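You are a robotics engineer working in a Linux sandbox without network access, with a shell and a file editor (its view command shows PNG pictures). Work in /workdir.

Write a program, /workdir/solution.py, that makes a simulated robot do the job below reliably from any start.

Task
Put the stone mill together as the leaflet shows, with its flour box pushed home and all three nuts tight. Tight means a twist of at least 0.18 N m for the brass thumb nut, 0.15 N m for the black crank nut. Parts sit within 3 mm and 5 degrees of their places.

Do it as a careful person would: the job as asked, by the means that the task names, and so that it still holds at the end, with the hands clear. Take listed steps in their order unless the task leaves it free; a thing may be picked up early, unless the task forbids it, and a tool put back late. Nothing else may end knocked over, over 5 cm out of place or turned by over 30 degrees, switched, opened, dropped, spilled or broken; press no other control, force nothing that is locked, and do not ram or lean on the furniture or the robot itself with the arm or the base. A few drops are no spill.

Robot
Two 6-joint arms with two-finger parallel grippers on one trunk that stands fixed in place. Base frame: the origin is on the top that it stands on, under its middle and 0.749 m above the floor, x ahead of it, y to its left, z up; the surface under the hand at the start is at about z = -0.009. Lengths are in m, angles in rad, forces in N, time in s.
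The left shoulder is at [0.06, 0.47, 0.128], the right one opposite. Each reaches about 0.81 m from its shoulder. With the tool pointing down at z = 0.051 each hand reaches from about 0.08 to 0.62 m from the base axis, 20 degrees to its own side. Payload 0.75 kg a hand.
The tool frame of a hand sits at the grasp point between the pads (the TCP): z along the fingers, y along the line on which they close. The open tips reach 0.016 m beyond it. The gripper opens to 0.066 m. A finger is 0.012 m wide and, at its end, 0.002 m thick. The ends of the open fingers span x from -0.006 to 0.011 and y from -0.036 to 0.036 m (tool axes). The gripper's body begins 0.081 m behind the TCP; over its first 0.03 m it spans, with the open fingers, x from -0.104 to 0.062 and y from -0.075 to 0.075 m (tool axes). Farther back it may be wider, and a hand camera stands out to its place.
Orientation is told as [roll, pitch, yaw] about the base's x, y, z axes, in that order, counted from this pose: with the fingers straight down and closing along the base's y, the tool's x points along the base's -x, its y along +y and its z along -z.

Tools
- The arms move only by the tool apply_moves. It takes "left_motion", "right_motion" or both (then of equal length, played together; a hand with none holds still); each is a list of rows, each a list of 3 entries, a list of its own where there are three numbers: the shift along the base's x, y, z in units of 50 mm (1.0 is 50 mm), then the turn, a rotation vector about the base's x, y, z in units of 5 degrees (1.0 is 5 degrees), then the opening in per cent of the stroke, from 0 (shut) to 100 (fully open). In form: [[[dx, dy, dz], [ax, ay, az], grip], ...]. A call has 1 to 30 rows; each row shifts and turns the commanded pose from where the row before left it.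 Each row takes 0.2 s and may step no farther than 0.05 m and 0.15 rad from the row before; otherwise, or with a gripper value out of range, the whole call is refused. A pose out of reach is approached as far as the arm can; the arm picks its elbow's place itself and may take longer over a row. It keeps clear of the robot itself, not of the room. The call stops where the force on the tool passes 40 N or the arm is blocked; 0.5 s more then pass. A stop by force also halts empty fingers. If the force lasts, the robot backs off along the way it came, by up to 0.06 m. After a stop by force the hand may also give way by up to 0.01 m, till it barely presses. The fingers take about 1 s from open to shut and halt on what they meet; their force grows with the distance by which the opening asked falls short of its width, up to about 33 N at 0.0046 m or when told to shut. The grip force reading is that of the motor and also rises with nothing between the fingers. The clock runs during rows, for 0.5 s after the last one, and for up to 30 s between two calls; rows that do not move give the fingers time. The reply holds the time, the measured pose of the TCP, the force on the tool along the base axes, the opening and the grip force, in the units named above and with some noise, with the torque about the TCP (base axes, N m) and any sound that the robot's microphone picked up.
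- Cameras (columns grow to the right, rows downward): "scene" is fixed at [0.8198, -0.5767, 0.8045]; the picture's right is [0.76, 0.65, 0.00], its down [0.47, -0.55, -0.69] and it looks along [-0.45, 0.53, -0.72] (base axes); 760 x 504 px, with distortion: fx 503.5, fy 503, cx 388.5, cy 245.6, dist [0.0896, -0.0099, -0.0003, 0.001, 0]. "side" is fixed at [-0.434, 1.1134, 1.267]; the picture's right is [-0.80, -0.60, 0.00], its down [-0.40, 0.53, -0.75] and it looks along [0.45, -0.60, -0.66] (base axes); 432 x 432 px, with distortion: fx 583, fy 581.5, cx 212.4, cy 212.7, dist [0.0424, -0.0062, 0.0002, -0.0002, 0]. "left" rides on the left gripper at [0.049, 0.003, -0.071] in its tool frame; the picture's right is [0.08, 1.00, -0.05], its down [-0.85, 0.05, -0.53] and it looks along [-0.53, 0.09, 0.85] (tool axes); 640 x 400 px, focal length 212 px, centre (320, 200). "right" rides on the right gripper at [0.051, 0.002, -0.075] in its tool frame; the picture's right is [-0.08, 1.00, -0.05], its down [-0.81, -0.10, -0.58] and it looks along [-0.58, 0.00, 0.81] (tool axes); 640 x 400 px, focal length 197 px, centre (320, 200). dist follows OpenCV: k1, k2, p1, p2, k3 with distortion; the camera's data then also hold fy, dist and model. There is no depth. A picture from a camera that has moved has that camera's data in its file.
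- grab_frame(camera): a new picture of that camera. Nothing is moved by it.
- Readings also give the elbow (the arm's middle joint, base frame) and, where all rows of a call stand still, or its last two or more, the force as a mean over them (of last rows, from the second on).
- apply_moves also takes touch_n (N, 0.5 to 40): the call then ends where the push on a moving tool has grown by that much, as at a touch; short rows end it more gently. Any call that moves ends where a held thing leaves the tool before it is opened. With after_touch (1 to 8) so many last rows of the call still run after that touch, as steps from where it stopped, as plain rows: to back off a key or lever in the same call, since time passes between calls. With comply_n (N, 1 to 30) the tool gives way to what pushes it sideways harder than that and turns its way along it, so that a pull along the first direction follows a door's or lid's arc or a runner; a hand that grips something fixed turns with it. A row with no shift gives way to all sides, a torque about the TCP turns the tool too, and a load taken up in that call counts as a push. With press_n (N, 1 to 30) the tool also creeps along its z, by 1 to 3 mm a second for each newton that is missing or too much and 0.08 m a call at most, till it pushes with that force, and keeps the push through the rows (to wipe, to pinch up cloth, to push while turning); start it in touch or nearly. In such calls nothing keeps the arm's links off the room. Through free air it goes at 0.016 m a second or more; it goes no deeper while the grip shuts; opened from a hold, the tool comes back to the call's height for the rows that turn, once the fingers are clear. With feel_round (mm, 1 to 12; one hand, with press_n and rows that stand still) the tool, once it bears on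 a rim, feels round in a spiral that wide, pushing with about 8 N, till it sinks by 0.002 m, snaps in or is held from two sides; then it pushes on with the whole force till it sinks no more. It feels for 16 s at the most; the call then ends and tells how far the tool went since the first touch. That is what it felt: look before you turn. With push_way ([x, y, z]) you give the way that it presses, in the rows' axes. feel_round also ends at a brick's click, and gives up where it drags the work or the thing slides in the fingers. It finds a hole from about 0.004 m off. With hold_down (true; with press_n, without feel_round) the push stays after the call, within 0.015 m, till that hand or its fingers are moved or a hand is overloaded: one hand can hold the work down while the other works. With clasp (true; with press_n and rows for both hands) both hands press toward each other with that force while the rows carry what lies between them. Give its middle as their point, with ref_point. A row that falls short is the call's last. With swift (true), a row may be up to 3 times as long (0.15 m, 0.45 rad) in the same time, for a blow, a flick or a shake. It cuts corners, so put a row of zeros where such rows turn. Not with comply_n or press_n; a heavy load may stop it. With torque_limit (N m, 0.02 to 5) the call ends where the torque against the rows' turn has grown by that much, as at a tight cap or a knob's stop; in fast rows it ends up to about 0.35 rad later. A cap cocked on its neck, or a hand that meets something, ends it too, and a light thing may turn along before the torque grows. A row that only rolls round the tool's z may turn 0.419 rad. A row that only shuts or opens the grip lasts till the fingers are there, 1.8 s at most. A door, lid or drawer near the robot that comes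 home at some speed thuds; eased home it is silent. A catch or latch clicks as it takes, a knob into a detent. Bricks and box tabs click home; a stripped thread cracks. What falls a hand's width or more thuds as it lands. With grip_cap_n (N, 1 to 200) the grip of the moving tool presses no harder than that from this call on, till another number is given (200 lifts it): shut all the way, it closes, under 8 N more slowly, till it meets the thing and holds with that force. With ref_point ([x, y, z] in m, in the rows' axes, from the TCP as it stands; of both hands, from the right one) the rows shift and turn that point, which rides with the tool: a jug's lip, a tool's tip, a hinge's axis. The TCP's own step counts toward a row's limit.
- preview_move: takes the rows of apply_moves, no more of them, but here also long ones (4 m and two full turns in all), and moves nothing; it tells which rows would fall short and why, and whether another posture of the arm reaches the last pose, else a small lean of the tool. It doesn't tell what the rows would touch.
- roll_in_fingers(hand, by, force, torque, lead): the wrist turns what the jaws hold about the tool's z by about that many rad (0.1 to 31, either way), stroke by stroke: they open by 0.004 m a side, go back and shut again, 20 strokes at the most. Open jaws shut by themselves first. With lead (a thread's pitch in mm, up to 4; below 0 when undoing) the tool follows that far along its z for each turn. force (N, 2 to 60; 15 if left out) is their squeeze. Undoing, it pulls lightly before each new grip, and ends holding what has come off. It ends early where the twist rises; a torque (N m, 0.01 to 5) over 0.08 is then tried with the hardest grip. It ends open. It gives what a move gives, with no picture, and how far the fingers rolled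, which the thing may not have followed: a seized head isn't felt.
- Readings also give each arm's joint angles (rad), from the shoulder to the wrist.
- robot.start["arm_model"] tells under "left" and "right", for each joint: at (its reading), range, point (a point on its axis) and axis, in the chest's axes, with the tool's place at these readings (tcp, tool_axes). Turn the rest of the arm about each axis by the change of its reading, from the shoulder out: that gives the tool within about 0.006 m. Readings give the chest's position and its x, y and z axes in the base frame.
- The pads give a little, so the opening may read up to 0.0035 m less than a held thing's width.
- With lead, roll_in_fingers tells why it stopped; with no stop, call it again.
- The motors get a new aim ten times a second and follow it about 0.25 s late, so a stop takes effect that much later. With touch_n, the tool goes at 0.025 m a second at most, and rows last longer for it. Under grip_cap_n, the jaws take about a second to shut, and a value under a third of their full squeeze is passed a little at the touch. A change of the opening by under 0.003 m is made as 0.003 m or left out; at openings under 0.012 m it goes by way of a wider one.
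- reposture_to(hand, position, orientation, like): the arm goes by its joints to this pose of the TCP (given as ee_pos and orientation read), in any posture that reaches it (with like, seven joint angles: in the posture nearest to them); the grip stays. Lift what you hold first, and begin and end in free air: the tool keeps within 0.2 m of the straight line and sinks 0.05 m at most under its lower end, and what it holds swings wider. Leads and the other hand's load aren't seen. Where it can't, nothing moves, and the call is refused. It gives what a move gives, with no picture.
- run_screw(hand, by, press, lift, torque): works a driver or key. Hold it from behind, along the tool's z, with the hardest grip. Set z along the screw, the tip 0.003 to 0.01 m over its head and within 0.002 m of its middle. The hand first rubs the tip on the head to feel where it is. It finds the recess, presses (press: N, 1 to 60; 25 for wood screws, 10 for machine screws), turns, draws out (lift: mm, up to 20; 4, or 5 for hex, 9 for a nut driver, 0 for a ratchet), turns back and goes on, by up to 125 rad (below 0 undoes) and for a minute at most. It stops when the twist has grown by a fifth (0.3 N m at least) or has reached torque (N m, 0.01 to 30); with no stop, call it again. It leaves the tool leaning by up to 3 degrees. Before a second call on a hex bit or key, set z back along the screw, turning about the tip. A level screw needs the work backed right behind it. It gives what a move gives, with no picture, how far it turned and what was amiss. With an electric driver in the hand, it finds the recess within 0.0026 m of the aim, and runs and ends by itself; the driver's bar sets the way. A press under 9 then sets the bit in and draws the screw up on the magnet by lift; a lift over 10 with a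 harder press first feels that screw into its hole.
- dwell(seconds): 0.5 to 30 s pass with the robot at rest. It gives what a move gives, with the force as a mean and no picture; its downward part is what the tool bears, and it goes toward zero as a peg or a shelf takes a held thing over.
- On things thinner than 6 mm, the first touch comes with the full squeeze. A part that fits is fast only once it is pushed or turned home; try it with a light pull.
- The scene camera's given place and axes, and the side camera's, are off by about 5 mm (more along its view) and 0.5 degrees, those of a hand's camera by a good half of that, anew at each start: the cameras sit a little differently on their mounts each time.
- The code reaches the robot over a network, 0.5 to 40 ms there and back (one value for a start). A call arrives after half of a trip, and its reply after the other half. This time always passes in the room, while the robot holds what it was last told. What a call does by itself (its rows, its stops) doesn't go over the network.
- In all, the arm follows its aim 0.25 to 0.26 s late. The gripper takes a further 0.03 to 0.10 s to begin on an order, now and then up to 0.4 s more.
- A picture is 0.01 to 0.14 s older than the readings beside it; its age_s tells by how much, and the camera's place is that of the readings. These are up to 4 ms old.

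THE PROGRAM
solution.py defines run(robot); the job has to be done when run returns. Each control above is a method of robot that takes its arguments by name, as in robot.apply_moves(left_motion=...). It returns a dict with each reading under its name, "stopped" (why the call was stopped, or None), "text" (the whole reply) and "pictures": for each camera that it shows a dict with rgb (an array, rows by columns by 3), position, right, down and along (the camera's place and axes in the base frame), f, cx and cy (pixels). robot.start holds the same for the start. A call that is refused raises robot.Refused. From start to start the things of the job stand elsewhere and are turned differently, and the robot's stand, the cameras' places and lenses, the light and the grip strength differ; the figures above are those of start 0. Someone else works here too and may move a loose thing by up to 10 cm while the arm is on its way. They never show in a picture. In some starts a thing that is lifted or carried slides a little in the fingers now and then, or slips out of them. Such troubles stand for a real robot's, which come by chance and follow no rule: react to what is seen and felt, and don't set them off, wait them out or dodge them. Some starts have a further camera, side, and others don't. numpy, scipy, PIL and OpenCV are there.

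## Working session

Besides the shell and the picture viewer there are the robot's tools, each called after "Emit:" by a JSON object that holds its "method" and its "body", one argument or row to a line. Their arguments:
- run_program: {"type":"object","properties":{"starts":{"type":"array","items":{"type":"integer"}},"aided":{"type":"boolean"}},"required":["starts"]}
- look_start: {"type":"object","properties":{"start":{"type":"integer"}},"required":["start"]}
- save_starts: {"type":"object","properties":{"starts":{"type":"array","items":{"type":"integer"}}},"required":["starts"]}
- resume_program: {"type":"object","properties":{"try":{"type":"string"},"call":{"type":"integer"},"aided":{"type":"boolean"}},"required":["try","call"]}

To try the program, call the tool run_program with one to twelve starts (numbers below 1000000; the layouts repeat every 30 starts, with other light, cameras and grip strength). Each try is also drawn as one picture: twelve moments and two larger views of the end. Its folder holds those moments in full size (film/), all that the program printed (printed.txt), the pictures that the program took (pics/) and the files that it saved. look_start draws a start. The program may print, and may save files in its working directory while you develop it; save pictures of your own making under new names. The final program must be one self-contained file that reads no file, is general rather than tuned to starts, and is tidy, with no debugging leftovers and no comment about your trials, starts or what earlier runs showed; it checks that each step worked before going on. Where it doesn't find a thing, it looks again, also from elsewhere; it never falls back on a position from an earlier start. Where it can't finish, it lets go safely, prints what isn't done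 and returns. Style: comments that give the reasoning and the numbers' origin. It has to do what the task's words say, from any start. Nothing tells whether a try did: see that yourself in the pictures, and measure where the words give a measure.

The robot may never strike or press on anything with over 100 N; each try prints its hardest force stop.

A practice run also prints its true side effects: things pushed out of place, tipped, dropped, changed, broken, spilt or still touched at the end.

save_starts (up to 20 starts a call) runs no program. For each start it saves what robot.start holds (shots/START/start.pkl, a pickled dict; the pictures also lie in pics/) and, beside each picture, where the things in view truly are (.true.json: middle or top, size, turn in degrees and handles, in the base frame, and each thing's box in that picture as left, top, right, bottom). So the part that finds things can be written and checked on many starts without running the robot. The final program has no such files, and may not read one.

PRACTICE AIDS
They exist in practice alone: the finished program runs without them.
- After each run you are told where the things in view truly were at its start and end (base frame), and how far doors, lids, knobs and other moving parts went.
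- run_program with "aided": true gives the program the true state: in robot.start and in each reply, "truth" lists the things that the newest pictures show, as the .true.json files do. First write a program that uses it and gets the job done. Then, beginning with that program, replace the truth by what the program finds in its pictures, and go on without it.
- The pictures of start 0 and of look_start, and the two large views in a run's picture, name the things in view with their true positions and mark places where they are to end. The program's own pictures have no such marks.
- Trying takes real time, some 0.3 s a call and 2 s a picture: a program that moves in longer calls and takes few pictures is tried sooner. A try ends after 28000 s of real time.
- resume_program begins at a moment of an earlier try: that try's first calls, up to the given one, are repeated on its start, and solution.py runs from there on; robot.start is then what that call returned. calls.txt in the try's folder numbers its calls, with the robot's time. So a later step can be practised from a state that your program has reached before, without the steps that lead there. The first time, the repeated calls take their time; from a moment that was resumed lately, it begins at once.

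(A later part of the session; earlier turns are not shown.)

View /workdir/view/a.png

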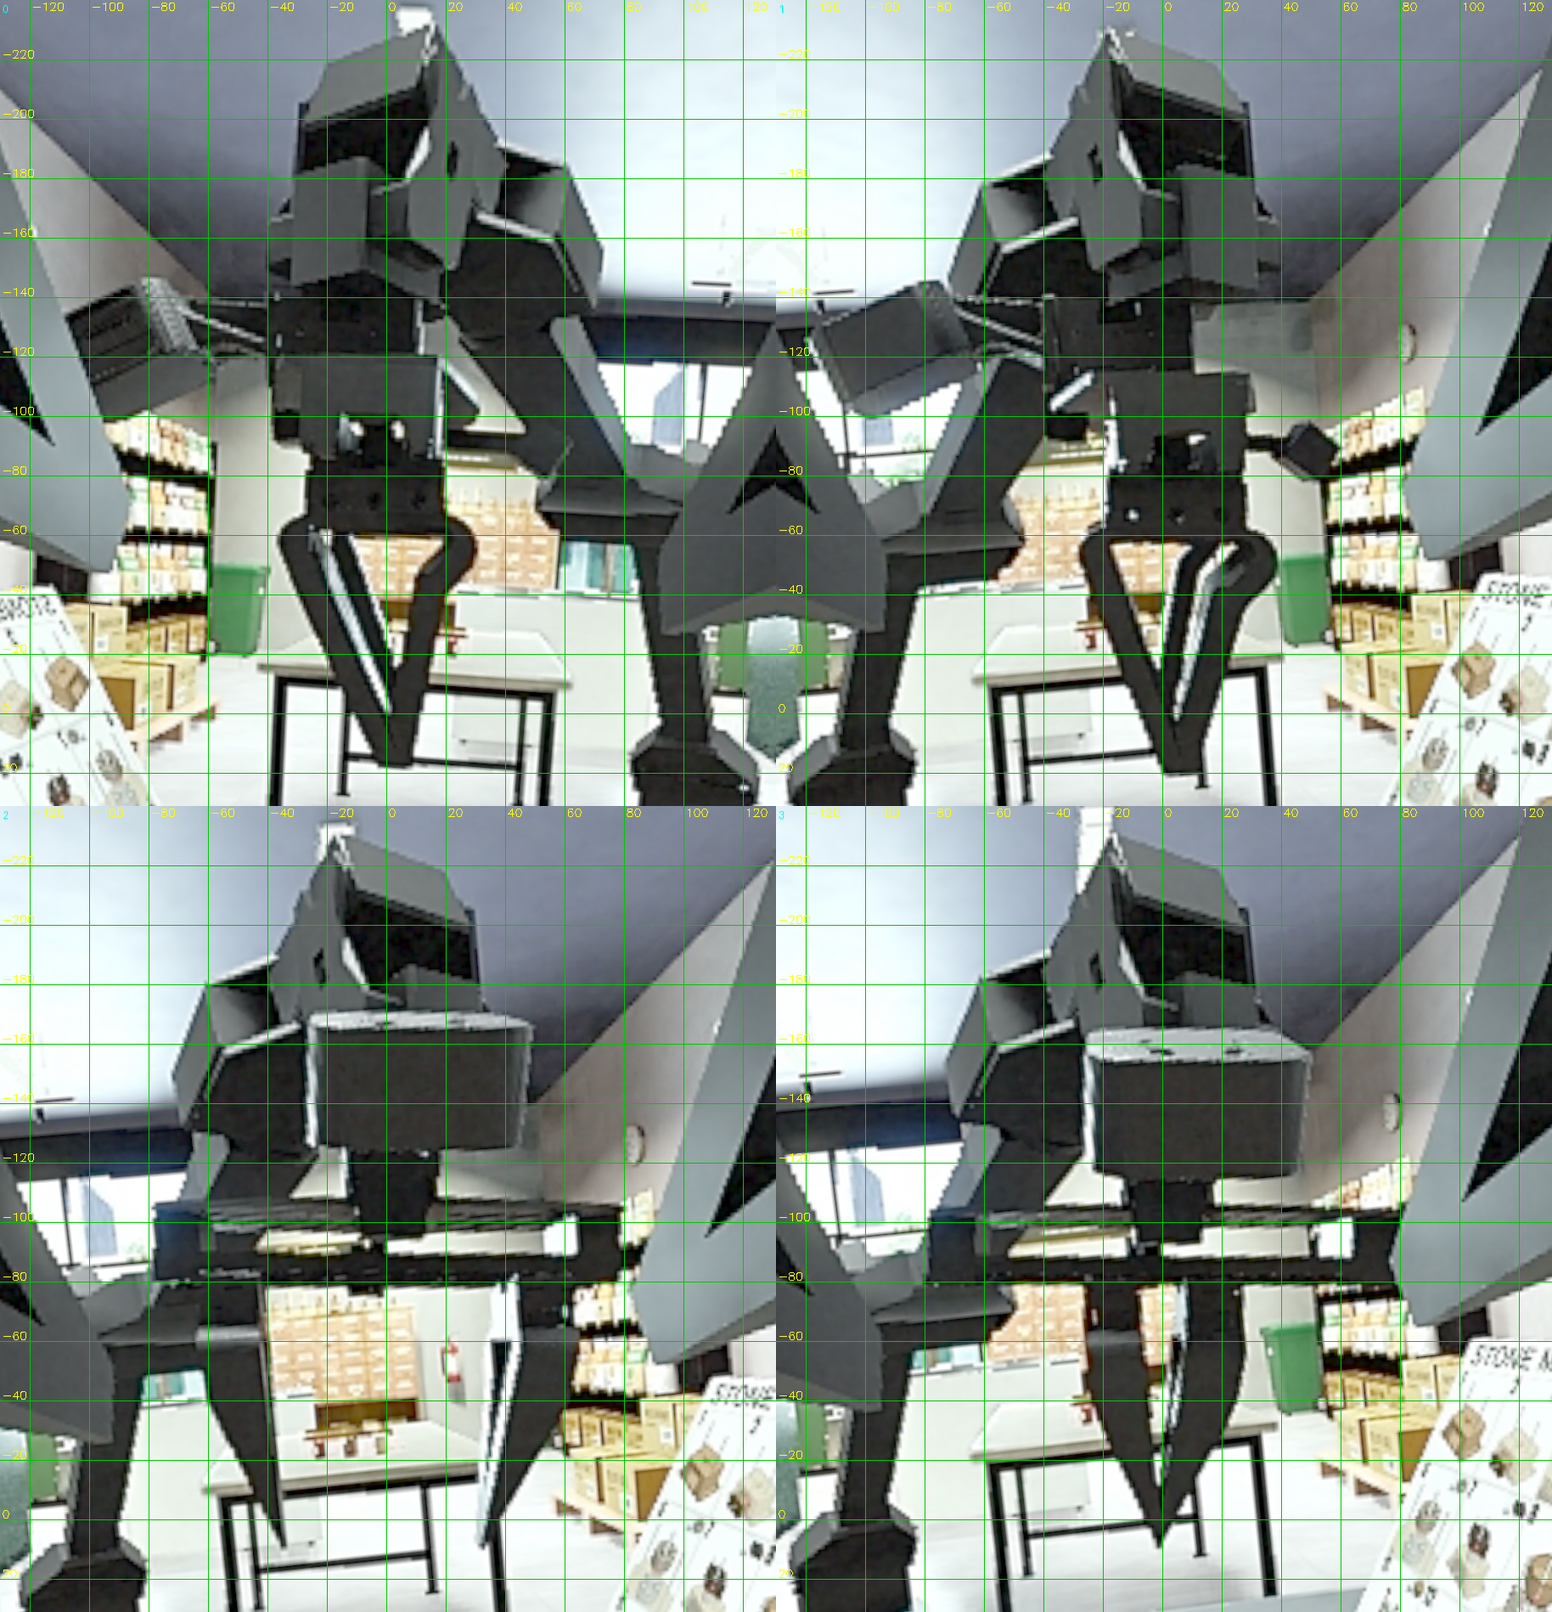

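```bash
cd /workdir && ls && ls dev src runs && wc -l src/*.py dev/*.py && cat src/a_geometry.py
```

```text
dev
pics
runs
shots
solution.py
src
start0
view
dev:
errmodel.py
fitbase.py
fitbase2.py
fitfing.py
grip.py
head0.py
kin.py
lib.py
mont.py
obs6.pkl
tab.py
tab.txt
truth.py

runs:
003_start2
004_start2
005_start0
006_start0
006_start4
006_start7
007_start0

src:
a_geometry.py
c_vision.py
  217 src/a_geometry.py
  163 src/c_vision.py
   31 dev/errmodel.py
   19 dev/fitbase.py
   23 dev/fitbase2.py
   24 dev/fitfing.py
   20 dev/grip.py
   27 dev/head0.py
   25 dev/kin.py
   95 dev/lib.py
   18 dev/mont.py
   10 dev/tab.py
   10 dev/truth.py
  682 total
import functools
import itertools

import cv2
import numpy as np
from scipy import ndimage
from scipy.optimize import least_squares, linear_sum_assignment
from scipy.spatial.transform import Rotation

MM = 0.001
DEG = np.pi / 180
UP = np.array([0.0, 0.0, 1.0])


# ======================================================================================
# Poses (4 x 4 matrices) and solids
# ======================================================================================

def shift(x=0.0, y=0.0, z=0.0):
    pose = np.eye(4)
    pose[:3, 3] = x, y, z
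    return pose


def turn(axis, angle):
    """Rotation about the x (0), y (1) or z (2) axis."""
    i, j = (axis + 1) % 3, (axis + 2) % 3
    pose = np.eye(4)
    pose[i, i] = pose[j, j] = np.cos(angle)
    pose[j, i], pose[i, j] = np.sin(angle), -np.sin(angle)
    return pose


def make_pose(axes, origin):
    pose = shift(*origin)
    pose[:3, :3] = axes
    return pose


def inverse(pose):
    return make_pose(pose[:3, :3].T, -pose[:3, :3].T @ pose[:3, 3])


def apply(pose, points):
    return np.asarray(points) @ pose[:3, :3].T + pose[:3, 3]


def nudged(pose, step):
    """The pose shifted by step[:3] and turned about its own origin by step[3:] (base axes)."""
    axes = cv2.Rodrigues(np.array(step[3:], float))[0] @ pose[:3, :3]
    return make_pose(axes, pose[:3, 3] + step[:3])


def step_between(start, end):
    """The step for which nudged(start, step) is end."""
    rotation = Rotation.from_matrix(end[:3, :3] @ start[:3, :3].T).as_rotvec()
    return np.r_[end[:3, 3] - start[:3, 3], rotation]


def heading(pose):
    return np.arctan2(pose[1, 0] - pose[0, 1], pose[0, 0] + pose[1, 1])


def lean(pose):
    return np.arccos(np.clip(pose[2, 2], -1, 1))


def wrap(angle, period=2 * np.pi):
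    return (angle + period / 2) % period - period / 2


def norm(vectors):
    return np.linalg.norm(vectors, axis=-1)


def unit(vectors):
    return vectors / np.maximum(norm(vectors), 1e-12)[..., None]


def outline(circles, sides):
    """Corners of the convex outline round circles (x, y, r), listed anticlockwise."""
    circles = np.array(circles, float)
    if len(circles) == 1:
        arcs = [np.arange(sides) * 2 * np.pi / sides]
    else:
        gap = np.roll(circles, -1, 0) - circles
        leave = np.arctan2(gap[:, 1], gap[:, 0]) - np.arccos(-gap[:, 2] / norm(gap[:, :2]))
        spans = (leave - np.roll(leave, 1)) % (2 * np.pi)
        arcs = [np.linspace(end - span, end, 2 + int(span * sides / 7) if r else 1)
                for end, span, r in zip(leave, spans, circles[:, 2])]
    return np.vstack([[x, y] + r * np.c_[np.cos(a), np.sin(a)]
                      for (x, y, r), a in zip(circles, arcs)])


def disc(radius, x=0.0, y=0.0):
    return [(x, y, radius)]


def oblong(x0, x1, y0, y1, r=0.0):
    return [(x1 - r, y0 + r, r), (x1 - r, y1 - r, r), (x0 + r, y1 - r, r), (x0 + r, y0 + r, r)]


def square(half, r=0.0):
    return oblong(-half, half, -half, half, r)


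class Prism:
    """A convex piece between an outline at z0 and the same (or a top) outline at z1."""

    def __init__(self, circles, z0, z1, top=None, sides=24, frame=np.eye(4)):
        low, high = outline(circles, sides), outline(top or circles, sides)
        n = len(low)
        self.corners = apply(frame, np.r_[np.c_[low, [z0] * n], np.c_[high, [z1] * n]])
        low, high = self.corners[:n], self.corners[n:]
        walls = unit(np.cross(np.roll(low, -1, 0) - low, high - low))
        self.normals = np.vstack([walls, -frame[:3, 2], frame[:3, 2]])
        self.offsets = np.sum(self.normals * np.vstack([low, low[0], high[0]]), 1)
        self.middle = self.corners.mean(0)
        self.radius = norm(self.corners - self.middle).max()
        i, j = np.arange(n), (np.arange(n) + 1) % n
        # One row an edge: its two corners, then its two faces.
        self.edges = np.vstack([np.c_[i, j, i, [n] * n], np.c_[i + n, j + n, i, [n + 1] * n],
                                np.c_[j, j + n, i, j]])

    def distance(self, points):
        return (points @ self.normals.T - self.offsets).max(-1)

    def crossing(self, eye, rays):
        """Where the rays enter and leave the piece, as shares of their length."""
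        slope = rays @ self.normals.T
        share = (self.offsets - self.normals @ eye) / np.where(slope == 0, 1e-12, slope)
        return (np.where(slope < 0, share, 0).max(1).clip(0, None),
                np.where(slope >= 0, share, 1).min(1).clip(None, 1))


class Shape:
    """Convex pieces less convex holes, in mm, with points along all edges that can show."""

    def __init__(self, pieces, holes=(), spacing=1.0):
        self.pieces, self.holes = list(pieces), list(holes)
        self.corners = np.vstack([piece.corners for piece in self.pieces])
        self.low, self.high = self.corners.min(0), self.corners.max(0)
        self.middle = (self.low + self.high) / 2
        self.radius = norm(self.corners - self.middle).max()
        rows = []
        for prism in self.pieces + self.holes:
            a, b = prism.corners[prism.edges[:, 0]], prism.corners[prism.edges[:, 1]]
            count = np.ceil(norm(b - a) / spacing).astype(int).clip(1, None)
            k = np.repeat(np.arange(len(a)), count)
            share = np.concatenate([(np.arange(c) + 0.5) / c for c in count])[:, None]
            rows.append(np.hstack([a[k] + share * (b - a)[k], (b - a)[k] / count[k, None],
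                                   prism.normals[prism.edges[k, 2]],
                                   prism.normals[prism.edges[k, 3]]]))
        rows = np.vstack(rows)
        rows = rows[np.abs(self.distance(rows[:, :3])) < 0.05]
        # A small ring round an edge lies half inside the solid where the surface is smooth;
        # such an edge shows only as an outline. Clearly more or less than half is a crease.
        across = np.cross(unit(rows[:, 3:6]), rows[:, 6:9])
        inside = sum(self.distance(rows[:, :3] + 0.3 * (np.cos(a) * across
                                                        + np.sin(a) * rows[:, 6:9])) < 0
                     for a in (np.arange(12) + 0.5) * np.pi / 6)
        keep = (inside > 0) & (inside < 12)
        self.points, self.tangents, self.face_a, self.face_b = np.hsplit(rows[keep], 4)
        self.crease = np.abs(inside[keep] - 6) >= 2

    def distance(self, points):
        distance = np.min([piece.distance(points) for piece in self.pieces], 0)
        for hole in self.holes:
            distance = np.maximum(distance, -hole.distance(points))
        return distance

    def hides(self, eye, points):
        """Which points have more than 0.7 mm of this solid between them and the eye."""
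        rays = points - eye
        hidden = np.zeros(len(points), bool)
        for piece in self.pieces:
            near = np.flatnonzero(~hidden & (norm(np.cross(unit(rays), piece.middle - eye))
                                             < piece.radius))
            enter, leave = piece.crossing(eye, rays[near])
            near, enter, leave = (values[leave > enter] for values in (near, enter, leave))
            if len(near):
                solid = leave - enter
                for hole in self.holes:
                    start, end = hole.crossing(eye, rays[near])
                    solid -= (np.minimum(end, leave) - np.maximum(start, enter)).clip(0, None)
                hidden[near] = solid * norm(rays[near]) > 0.7
        return hidden


class Body:
    """A shape at a pose; scale is the thing's size over the shape's."""

    def __init__(self, name, shape, pose, scale=1.0):
        self.name, self.shape, self.pose, self.scale = name, shape, pose, scale

    def at(self, pose):
        return Body(self.name, self.shape, pose, self.scale)

    def to_world(self, points):
        return apply(self.pose, np.asarray(points) * self.scale * MM)

    def to_shape(self, points):
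        return (points - self.pose[:3, 3]) @ self.pose[:3, :3] / (self.scale * MM)

    @property
    def middle(self):
        return self.to_world(self.shape.middle)

    @property
    def radius(self):
        return self.shape.radius * self.scale * MM

    def distance(self, points):
        return self.shape.distance(self.to_shape(points)) * self.scale * MM

    def hides(self, eye, points):
        return self.shape.hides(self.to_shape(eye), self.to_shape(points))
```

```bash
cd /workdir && cat src/c_vision.py dev/lib.py dev/kin.py dev/head0.py dev/mont.py dev/truth.py
```

```text
# ======================================================================================
# Pictures, and fitting a solid's edges to them
# ======================================================================================

class View:
    """A picture with its camera; blockers are solids known to stand in the way."""

    def __init__(self, picture, pose=None, blockers=()):
        self.rgb = picture["rgb"].astype(np.float32)
        self.smooth = cv2.GaussianBlur(self.rgb, (0, 0), 0.6)
        axes = np.c_[picture["right"], picture["down"], picture["along"]]
        told = make_pose(Rotation.from_matrix(axes).as_matrix(), picture["position"])
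        self.pose = told if pose is None else pose
        self.focal = np.array([picture["f"], picture.get("fy", picture["f"])])
        self.centre = np.array([picture["cx"], picture["cy"]]) - 0.5  # to array indices
        self.lens = picture.get("dist", (0, 0))[:2]
        self.size = np.array(self.rgb.shape[1::-1])
        self.blockers = list(blockers)

    @property
    def eye(self):
        return self.pose[:3, 3]

    def project(self, points):
        local = (points - self.eye) @ self.pose[:3, :3]
        flat = local[..., :2] / np.maximum(local[..., 2:], 1e-4)
        r2 = np.sum(flat ** 2, -1, keepdims=True).clip(0, 2)
        return flat * (1 + self.lens[0] * r2 + self.lens[1] * r2 ** 2) * self.focal + self.centre

    def rays(self, pixels):
        flat = bent = (pixels - self.centre) / self.focal
        for _ in range(4):
            r2 = np.sum(flat ** 2, -1, keepdims=True)
            flat = bent / (1 + self.lens[0] * r2 + self.lens[1] * r2 ** 2)
        return unit(np.concatenate([flat, np.ones_like(flat[..., :1])], -1)) @ self.pose[:3, :3].T

    def sample(self, pixels, image=None):
        pixels = np.asarray(pixels, np.float32)
        image = self.smooth if image is None else image
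        grid = pixels.reshape(len(pixels), -1, 2)
        values = cv2.remap(image, grid, None, cv2.INTER_LINEAR, borderMode=cv2.BORDER_REPLICATE)
        return values.reshape(pixels.shape[:-1] + image.shape[2:])

    def shows(self, points, others=()):
        pixels = self.project(points)
        shown = np.all((pixels > 3) & (pixels < self.size - 4), 1)
        for body in self.blockers + list(others):
            aside = norm(np.cross(unit(points - self.eye), body.middle - self.eye))
            near = shown & (aside < body.radius)
            if near.any():
                shown[near] = ~body.hides(self.eye, points[near])
        return shown

    def edges(self, body, others=(), gap=2.0):
        """Points and directions (base frame) of the body's visible edges, some pixels apart."""
        shape = body.shape
        sight = body.to_shape(self.eye) - shape.points
        rim = np.sum(shape.face_a * sight, 1) * np.sum(shape.face_b * sight, 1) < 0
        points = body.to_world(shape.points[shape.crease | rim])
        along = shape.tangents[shape.crease | rim] @ body.pose[:3, :3].T * body.scale * MM
        length = norm(self.project(points + along) - self.project(points)).clip(0, gap)
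        keep = np.diff(np.floor(np.cumsum(length) / gap), prepend=0) > 0
        keep[keep] = self.shows(points[keep], [body, *others])
        return points[keep], unit(along[keep])

    def edge_maps(self):
        """How clear an edge of each of 12 directions lies within 2 px of each pixel."""
        gx, gy = (cv2.Sobel(self.smooth, cv2.CV_32F, i, 1 - i, scale=1 / 8) for i in (1, 0))
        xx, xy, yy = (gx * gx).sum(2), (gx * gy).sum(2), (gy * gy).sum(2)
        strength = edge_strength(np.sqrt(xx + yy), self.smooth.mean(2))
        twice = np.arctan2(2 * xy, xx - yy)
        maps = (strength * np.cos(twice - np.float32(k * np.pi / 6)).clip(0, 1) ** 4
                for k in range(12))
        return [cv2.blur(cv2.dilate(m, np.ones((3, 3))), (3, 3)) for m in maps]

    def shift_scores(self, points, along, reach):
        """The mean edge map under the points, for every shift of the picture up to reach."""
        pixels = self.project(points)
        du, dv = (self.project(points + 1e-4 * along) - pixels).T
        bins = np.round(np.arctan2(du, -dv) * 12 / np.pi).astype(int) % 12
        scores = np.zeros((2 * reach + 1,) * 2, np.float32)
        for (u, v), k in zip(np.round(pixels).astype(int) - reach, bins):
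            patch = self.edge_maps[k][max(v, 0):v + 2 * reach + 1, max(u, 0):u + 2 * reach + 1]
            scores[max(-v, 0):, max(-u, 0):][:patch.shape[0], :patch.shape[1]] += patch
        return scores / max(len(points), 1)

    def contrast(self, points, along, reach):
        """The change of colour across edges, every half pixel out to reach on both sides."""
        pixels = self.project(points)
        lengthwise = unit(self.project(points + 1e-4 * along) - pixels)
        across = lengthwise[:, ::-1] * [1, -1]
        offsets = np.arange(-2 * reach - 2, 2 * reach + 3) / 2
        line = pixels[:, None] + offsets[:, None] * across[:, None]
        colour = sum(self.sample(line + k * lengthwise[:, None]) for k in (-1, 0, 1)) / 3
        change = norm(colour[:, 2:] - colour[:, :-2])
        return offsets[1:-1], across, change, colour[:, 1:-1].mean(2)


def edge_strength(change, brightness):
    """0 to 1; a step of about 5 % of the local brightness a pixel counts half."""
    return change ** 2 / (change ** 2 + (3 + 0.06 * brightness) ** 2)


def match_edges(view, points, along, spread):
    """For each edge point: pixels to the likeliest edge in the picture, its weight, and how
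    that distance changes as the point moves."""
    offsets, across, change, brightness = view.contrast(points, along, int(2.5 * spread) + 1)
    before, here, after = change[:, :-2], change[:, 1:-1], change[:, 2:]
    # Sharpened pictures ring beside a strong edge; such side peaks aren't edges.
    strongest = ndimage.maximum_filter1d(change, 9, axis=1)[:, 1:-1]
    peak = (here >= before) & (here > after) & (here > 0.45 * strongest)
    place = offsets[1:-1] + 0.25 * (before - after) / np.minimum(before + after - 2 * here, -1e-6)
    weight = peak * edge_strength(here, brightness[:, 1:-1]) * np.exp(-0.5 * (place / spread) ** 2)
    best = np.arange(len(points)), weight.argmax(1)
    pixels = view.project(points)
    slope = np.stack([np.sum((view.project(points + 1e-5 * axis) - pixels) * across, 1) / 1e-5
                      for axis in np.eye(3)], 1)
    return np.where(weight[best] > 0, place[best], 0), weight[best], slope


class Fit:
    """A fitted pose, the share of the edges that the pictures bear out, and the pictures'
    information (inverse covariance) on a step of that pose."""

    def __init__(self, pose, support=0.0, count=0, information=np.zeros((6, 6))):
        self.pose, self.support, self.count, self.information = pose, support, count, information


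def fit_pose(views, bodies, leeway, others=(), spreads=(3, 2, 1.3, 0.8), prior=None):
    """Move bodies (as one, about the first one's origin) till their edges lie on the pictures'.
    leeway is the standard deviation of each of the six freedoms about the prior pose."""
    start = pose = bodies[0].pose
    prior = start if prior is None else prior
    stiffness = np.diag(1 / np.maximum(leeway, 1e-6) ** 2)
    for k, spread in enumerate(spreads):
        if k in (0, len(spreads) - 2):  # what is visible changes little on the way
            moved = [body.at(pose @ inverse(start) @ body.pose) for body in bodies]
            seen = []
            for view in views:
                found = [view.edges(body, [*others, *(b for b in moved if b is not body)])
                         for body in moved]
                points, along = (np.vstack(part) for part in zip(*found))
                if len(points):
                    seen.append((view, apply(inverse(pose), points), along @ pose[:3, :3]))
            if sum(len(points) for _, points, _ in seen) < 6:
                return Fit(start)
        for _ in range(3):
            rows = []
            for view, points, along in seen:
                arm = points @ pose[:3, :3].T
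                miss, weight, slope = match_edges(view, arm + pose[:3, 3],
                                                  along @ pose[:3, :3].T, spread)
                rows.append(np.c_[miss, weight, slope, np.cross(arm, slope)])
            rows = np.vstack(rows)
            # Neighbouring points err together, so each counts as being good to 1.5 px only.
            weighted = rows[:, 2:] * rows[:, 1:2] / max(spread, 1.5) ** 2
            information = weighted.T @ rows[:, 2:]
            pull = weighted.T @ rows[:, 0] + stiffness @ step_between(pose, prior)
            pose = nudged(pose, np.linalg.solve(information + stiffness, pull))
    return Fit(pose, rows[:, 1].mean(), len(rows), information)
import glob,sys,pickle,time
sys.path.insert(0,'/workdir/dev')
for _f in sorted(glob.glob('/workdir/src/*.py')): exec(compile(open(_f).read(),_f,'exec'))
from mont import mont
import truth
np.set_printoptions(precision=2,suppress=True,linewidth=220)
def overlay(view,bodies,others=(),k=3,crop=None,rot=True,pad=12,size=None):
    P=[view.project(view.edges(b,[*others,*[o for o in bodies if o is not b]])[0]) for b in bodies]
    if crop=='auto':
        A=np.vstack(P)
        if len(A)==0: A=np.array([[0,0],view.size])
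        c=(A.min(0)+A.max(0))/2;h=min((A.max(0)-A.min(0)).max()/2+pad,199)
        c=np.clip(c,h,view.size-h);crop=(int(c[0]-h),int(c[1]-h),int(c[0]-h)+int(2*h),int(c[1]-h)+int(2*h))
    if crop is None: crop=(0,0,*view.size)
    im=view.rgb[crop[1]:crop[3],crop[0]:crop[2]]
    if size: k=size/max(im.shape[:2])
    im=cv2.resize(im,None,fx=k,fy=k,interpolation=cv2.INTER_CUBIC).clip(0,255)
    im=(255*(im/255)**0.8).astype(np.uint8)
    for i,p in enumerate(P):
        for u in (p-crop[:2]+0.5)*k-0.5: cv2.circle(im,(int(round(u[0]*8)),int(round(u[1]*8))),6,[(0,255,0),(255,0,255),(0,255,255),(255,255,0)][i%4],-1,cv2.LINE_AA,3)
    return np.ascontiguousarray(im[::-1,::-1]) if rot and view.size[0]==640 else im
from scipy.spatial import cKDTree
R0=np.diag([-1.,1,-1])
def rpose(r,h): return make_pose(Rotation.from_euler('xyz',r[h+'_orientation']).as_matrix()@R0,r[h+'_ee_pos'])
def coarse(v,b,reach=40,rolls=(-4,-2,0,2,4),zooms=(0.94,0.97,1,1.03,1.06)):
    best=(-1,b.pose)
    ax=unit(b.middle-v.eye)
    for r in rolls:
        for z in zooms:
            P=shift(*v.eye)@nudged(np.eye(4),np.r_[(z-1)*(b.middle-v.eye),ax*r*DEG])@shift(*-v.eye)@b.pose
            for re in (reach,8):
                pts,al=v.edges(b.at(P),gap=5)
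                if len(pts)<8: s=-1;break
                S=v.shift_scores(pts,al,re);j,i=np.unravel_index(S.argmax(),S.shape);s=S.max()
                c=pts.mean(0);a=unit(c-v.eye);a2=v.rays(v.project(c)+[i-re,j-re])
                P=shift(*v.eye)@nudged(np.eye(4),np.r_[0,0,0,np.cross(a,a2)])@shift(*-v.eye)@P
            if s>best[0]: best=(s,P)
    return best
def fitdims(fn,D,free,obs,spreads=(3,2,1.5,1,1),sig=3.0,verbose=True):
    """obs: list of dict(views,pose,prior,leeway,scale); fn(D)->Shape"""
    D=dict(D)
    for sp in spreads:
        S=fn(D);pert=[]
        feat=lambda P,T:np.c_[P,3*unit(T)]
        for k in free:
            S2=fn({**D,k:D[k]+0.02});pert.append((S2,cKDTree(feat(S2.points,S2.tangents))))
        fn(D)
        n=len(free);H=np.eye(n)/sig**2;g=np.zeros(n);sup=[];keep=[]
        for o in obs:
            b=Body('x',S,o['pose'],o.get('scale',1))
            f=fit_pose(o['views'],[b],o['leeway'],spreads=(sp,),prior=o['prior'],others=o.get('others',()));o['pose']=f.pose;b=b.at(f.pose);sup.append(f.support);o['fit']=f
            J=[];W=[];Rr=[]
            for v in o['views']:
                P,A=v.edges(b,o.get('others',()))
                if len(P)<3: continue
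                m,w,sl=match_edges(v,P,A,sp);Pl=b.to_shape(P);Al=A@b.pose[:3,:3]
                cols=[]
                for S2,T in pert:
                    i=T.query(feat(Pl,Al))[1];d=S2.points[i]-Pl;t2=unit(S2.tangents[i]);d-=t2*np.sum(d*t2,1)[:,None]
                    d[norm(d)>0.06]=0
                    cols.append(np.sum(sl*(d@b.pose[:3,:3].T*b.scale*MM),1)/0.02)
                J.append(np.c_[np.array(cols).T,sl,np.cross(P-b.pose[:3,3],sl)]);W.append(w);Rr.append(m)
            if not J: continue
            J=np.vstack(J);W=np.concatenate(W)/2.25;Rr=np.concatenate(Rr)
            A=(J.T*W)@J;bb=(J.T*W)@Rr;K=np.diag(1/np.maximum(o['leeway'],1e-6)**2)
            A[n:,n:]+=K;bb[n:]+=K@step_between(o['pose'],o['prior'])
            X=np.linalg.solve(A[n:,n:],np.c_[A[n:,:n],bb[n:]]);H+=A[:n,:n]-A[:n,n:]@X[:,:n];g+=bb[:n]-A[:n,n:]@X[:,n];keep.append((o,X))
        dx=np.linalg.solve(H,g)
        for o,X in keep:o['pose']=nudged(o['pose'],X[:,n]-X[:,:n]@dx)
        for k,x in zip(free,dx):D[k]=float(D[k]+x)
    if verbose:
        print('support',np.round(np.mean(sup),3),np.round(np.min(sup),3))
        print(', '.join(f'{k}={D[k]:.2f}({s:.2f})' for k,s in zip(free,np.sqrt(np.diag(np.linalg.inv(H))))))
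    return D
def fingers0(w=66,m=1.5):
    P=[]
    for s in(-1,1):
        yy=lambda a,b:sorted((s*a,s*b))
        P.append(Prism(oblong(-30-m,24+m,*yy(w/2+7.4-m,w/2+37+m)),-64,16+m,top=oblong(-2.2-m,7.6+m,*yy(w/2-m,w/2+1.5+m))))
    return Shape(P,[],50)
def tips0(w=66):
    P=[]
    for s in(-1,1):
        yy=lambda a,b:sorted((s*a,s*b))
        P.append(Prism(oblong(-19.9,17.75,*yy(w/2+4.74,w/2+24.4)),-35,16,top=oblong(-2.23,7.61,*yy(w/2,w/2+1.53))))
    S=Shape(P,[],0.5);k=S.points[:,2]>-20
    for a in('points','tangents','face_a','face_b','crease'):setattr(S,a,getattr(S,a)[k])
    S.crease[:]=False
    return S
def mount0(pic,r,h):
    v=View(pic);v.pose=inverse(rpose(r,h))@v.pose
    b=Body('f',tips0(r[h+'_grip_width']*1000),np.eye(4));P,A=v.edges(b);Sx=v.shift_scores(P,A,25);j,i=np.unravel_index(cv2.blur(Sx,(5,5)).argmax(),Sx.shape)
    c=np.array([0,0,0.005]);a2=v.rays(v.project(c)+[i-25,j-25]);t=v.eye+a2*norm(c-v.eye)-c
    f=fit_pose([v],[b.at(shift(*t))],[.003]*3+[.005]*3,spreads=(8,6,4,3,2,1),prior=np.eye(4))
    return inverse(f.pose)@v.pose,v.pose,f.support
import numpy as np
from scipy.spatial.transform import Rotation as Rot
R0=np.diag([-1.,1,-1])
def rx(a): c,s=np.cos(a),np.sin(a); return np.array([[1,0,0],[0,c,-s],[0,s,c]])
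def ry(a): c,s=np.cos(a),np.sin(a); return np.array([[c,0,s],[0,1,0],[-s,0,c]])
def rz(a): c,s=np.cos(a),np.sin(a); return np.array([[c,-s,0],[s,c,0],[0,0,1]])
UP=np.array([0.05955,0,0.3]);FORE=0.3;HAND=0.1997
def fk(h,q):
    m=-1 if h=='left' else 1
    p=np.array([0.06,-0.47*m,0.128])
    R=rz(m*q[0])@ry(q[1]); p=p+R@UP
    R=R@ry(q[2]); p=p+R[:,2]*FORE
    R=R@rz(m*q[3])@ry(q[4])@rz(m*q[5]); p=p+R[:,2]*HAND
    return p,R
def ik(h,p,R):
    m=-1 if h=='left' else 1
    w=p-R[:,2]*HAND-[0.06,-0.47*m,0.128]
    a=np.arctan2(w[1],w[0]); r=np.hypot(w[0],w[1]); d=np.linalg.norm(w)
    L=np.linalg.norm(UP); o=np.arctan2(UP[0],UP[2])
    c=(d*d-L*L-FORE**2)/(2*L*FORE)
    if abs(c)>1: return None
    e=np.arccos(c)
    q1=np.arctan2(r,w[2])-np.arctan2(FORE*np.sin(e),L+FORE*c)-o; q2=e+o
    M=(rz(a)@ry(q1+q2)).T@R
    return np.array([m*a,q1,q2,m*np.arctan2(M[1,2],M[0,2]),np.arccos(M[2,2]),m*np.arctan2(M[2,1],-M[2,0])])
import numpy as np, pickle, time
from scipy.spatial.transform import Rotation as Rot
R0=np.diag([-1.,1,-1])
def pose(r,h):
    return np.array(r[h+'_ee_pos']), Rot.from_euler('xyz',r[h+'_orientation']).as_matrix()@R0
def E(r,p,y): return Rot.from_euler('xyz',[r,p,y],degrees=True).as_matrix()@R0
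class B:
    def __init__(s,robot):
        s.robot=robot; s.cmd={h:pose(robot.start,h) for h in('left','right')}; s.r=robot.start; s.g={'left':100,'right':100}; s.log=[]
    def go(s,h,p,R,g=None,still=0,**kw):
        if g is not None: s.g[h]=g
        g=s.g[h]
        p=np.array(p,float);p0,Ra=s.cmd[h]
        rv=Rot.from_matrix(R@Ra.T).as_rotvec()
        n=int(max(np.linalg.norm(p-p0)/0.04,np.linalg.norm(rv)/0.13))+1
        rows=[[list((p-p0)/n/0.05),list(np.degrees(rv)/n/5),g]]*n+[[[0,0,0],[0,0,0],g]]*still
        r=s.r=s.robot.apply_moves(**{h+'_motion':rows},**kw)
        s.cmd[h]=(p,R)
        q,Q=pose(r,h)
        print('GO',np.round(p,4),'err',np.round((q-p)*1000,1),np.round(Rot.from_matrix(Q@R.T).as_rotvec(degrees=True),2),r['stopped'],r[h+'_wrist_force'],r[h+'_joint angles'])
        return r
    def pic(s,c):
        g=s.robot.grab_frame(camera=c)
        s.log.append((c,g['pictures'][c],{k:v for k,v in s.r.items() if k!='pictures'},g.get('truth')))
        return g['pictures'][c]
    def save(s):
        pickle.dump(s.log,open('log.pkl','wb'))
import sys
from PIL import Image,ImageDraw
def mont(files,out,cols=3,scale=1,rot=False,crop=None):
    ims=[Image.open(f).convert('RGB') if isinstance(f,str) else Image.fromarray(f) for f in files]
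    if crop: ims=[i.crop(crop) for i in ims]
    if rot: ims=[i.rotate(180) for i in ims]
    ims=[i.resize((int(i.width*scale),int(i.height*scale)),Image.LANCZOS) for i in ims]
    w=max(i.width for i in ims);h=max(i.height for i in ims)
    W=Image.new('RGB',(w*cols,h*((len(ims)+cols-1)//cols)))
    d=ImageDraw.Draw(W)
    for k,i in enumerate(ims):
        W.paste(i,((k%cols)*w,(k//cols)*h))
        d.text(((k%cols)*w+3,(k//cols)*h+3),files[k].split('/')[-1] if isinstance(files[k],str) else str(k),fill=(0,255,255))
    W.save(out)
if __name__=='__main__':
    import argparse
    a=argparse.ArgumentParser();a.add_argument('files',nargs='+');a.add_argument('-o',default='/workdir/view/a.png');a.add_argument('-c',type=int,default=3);a.add_argument('-s',type=float,default=1);a.add_argument('-r',action='store_true');a.add_argument('-k',type=int,nargs=4)
    a=a.parse_args();mont(a.files,a.o,a.c,a.s,a.r,a.k)
import json,glob,numpy as np
def things(s):
    th={}
    for f in glob.glob(f'/workdir/shots/{s}/pics/*.true.json'):
        for t in json.load(open(f))['things']:
            th[(t['name'],tuple(t['centre']))]=t
    return list(th.values())
def scale(T):
    g=lambda n:[t for t in T if t['name']==n][0]['size']
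    return (g('steel spindle')[2]+g('stone casing')[0]+g('green bridge')[0]+g('flour box')[1])/(0.153+0.140+0.140+0.126)
```

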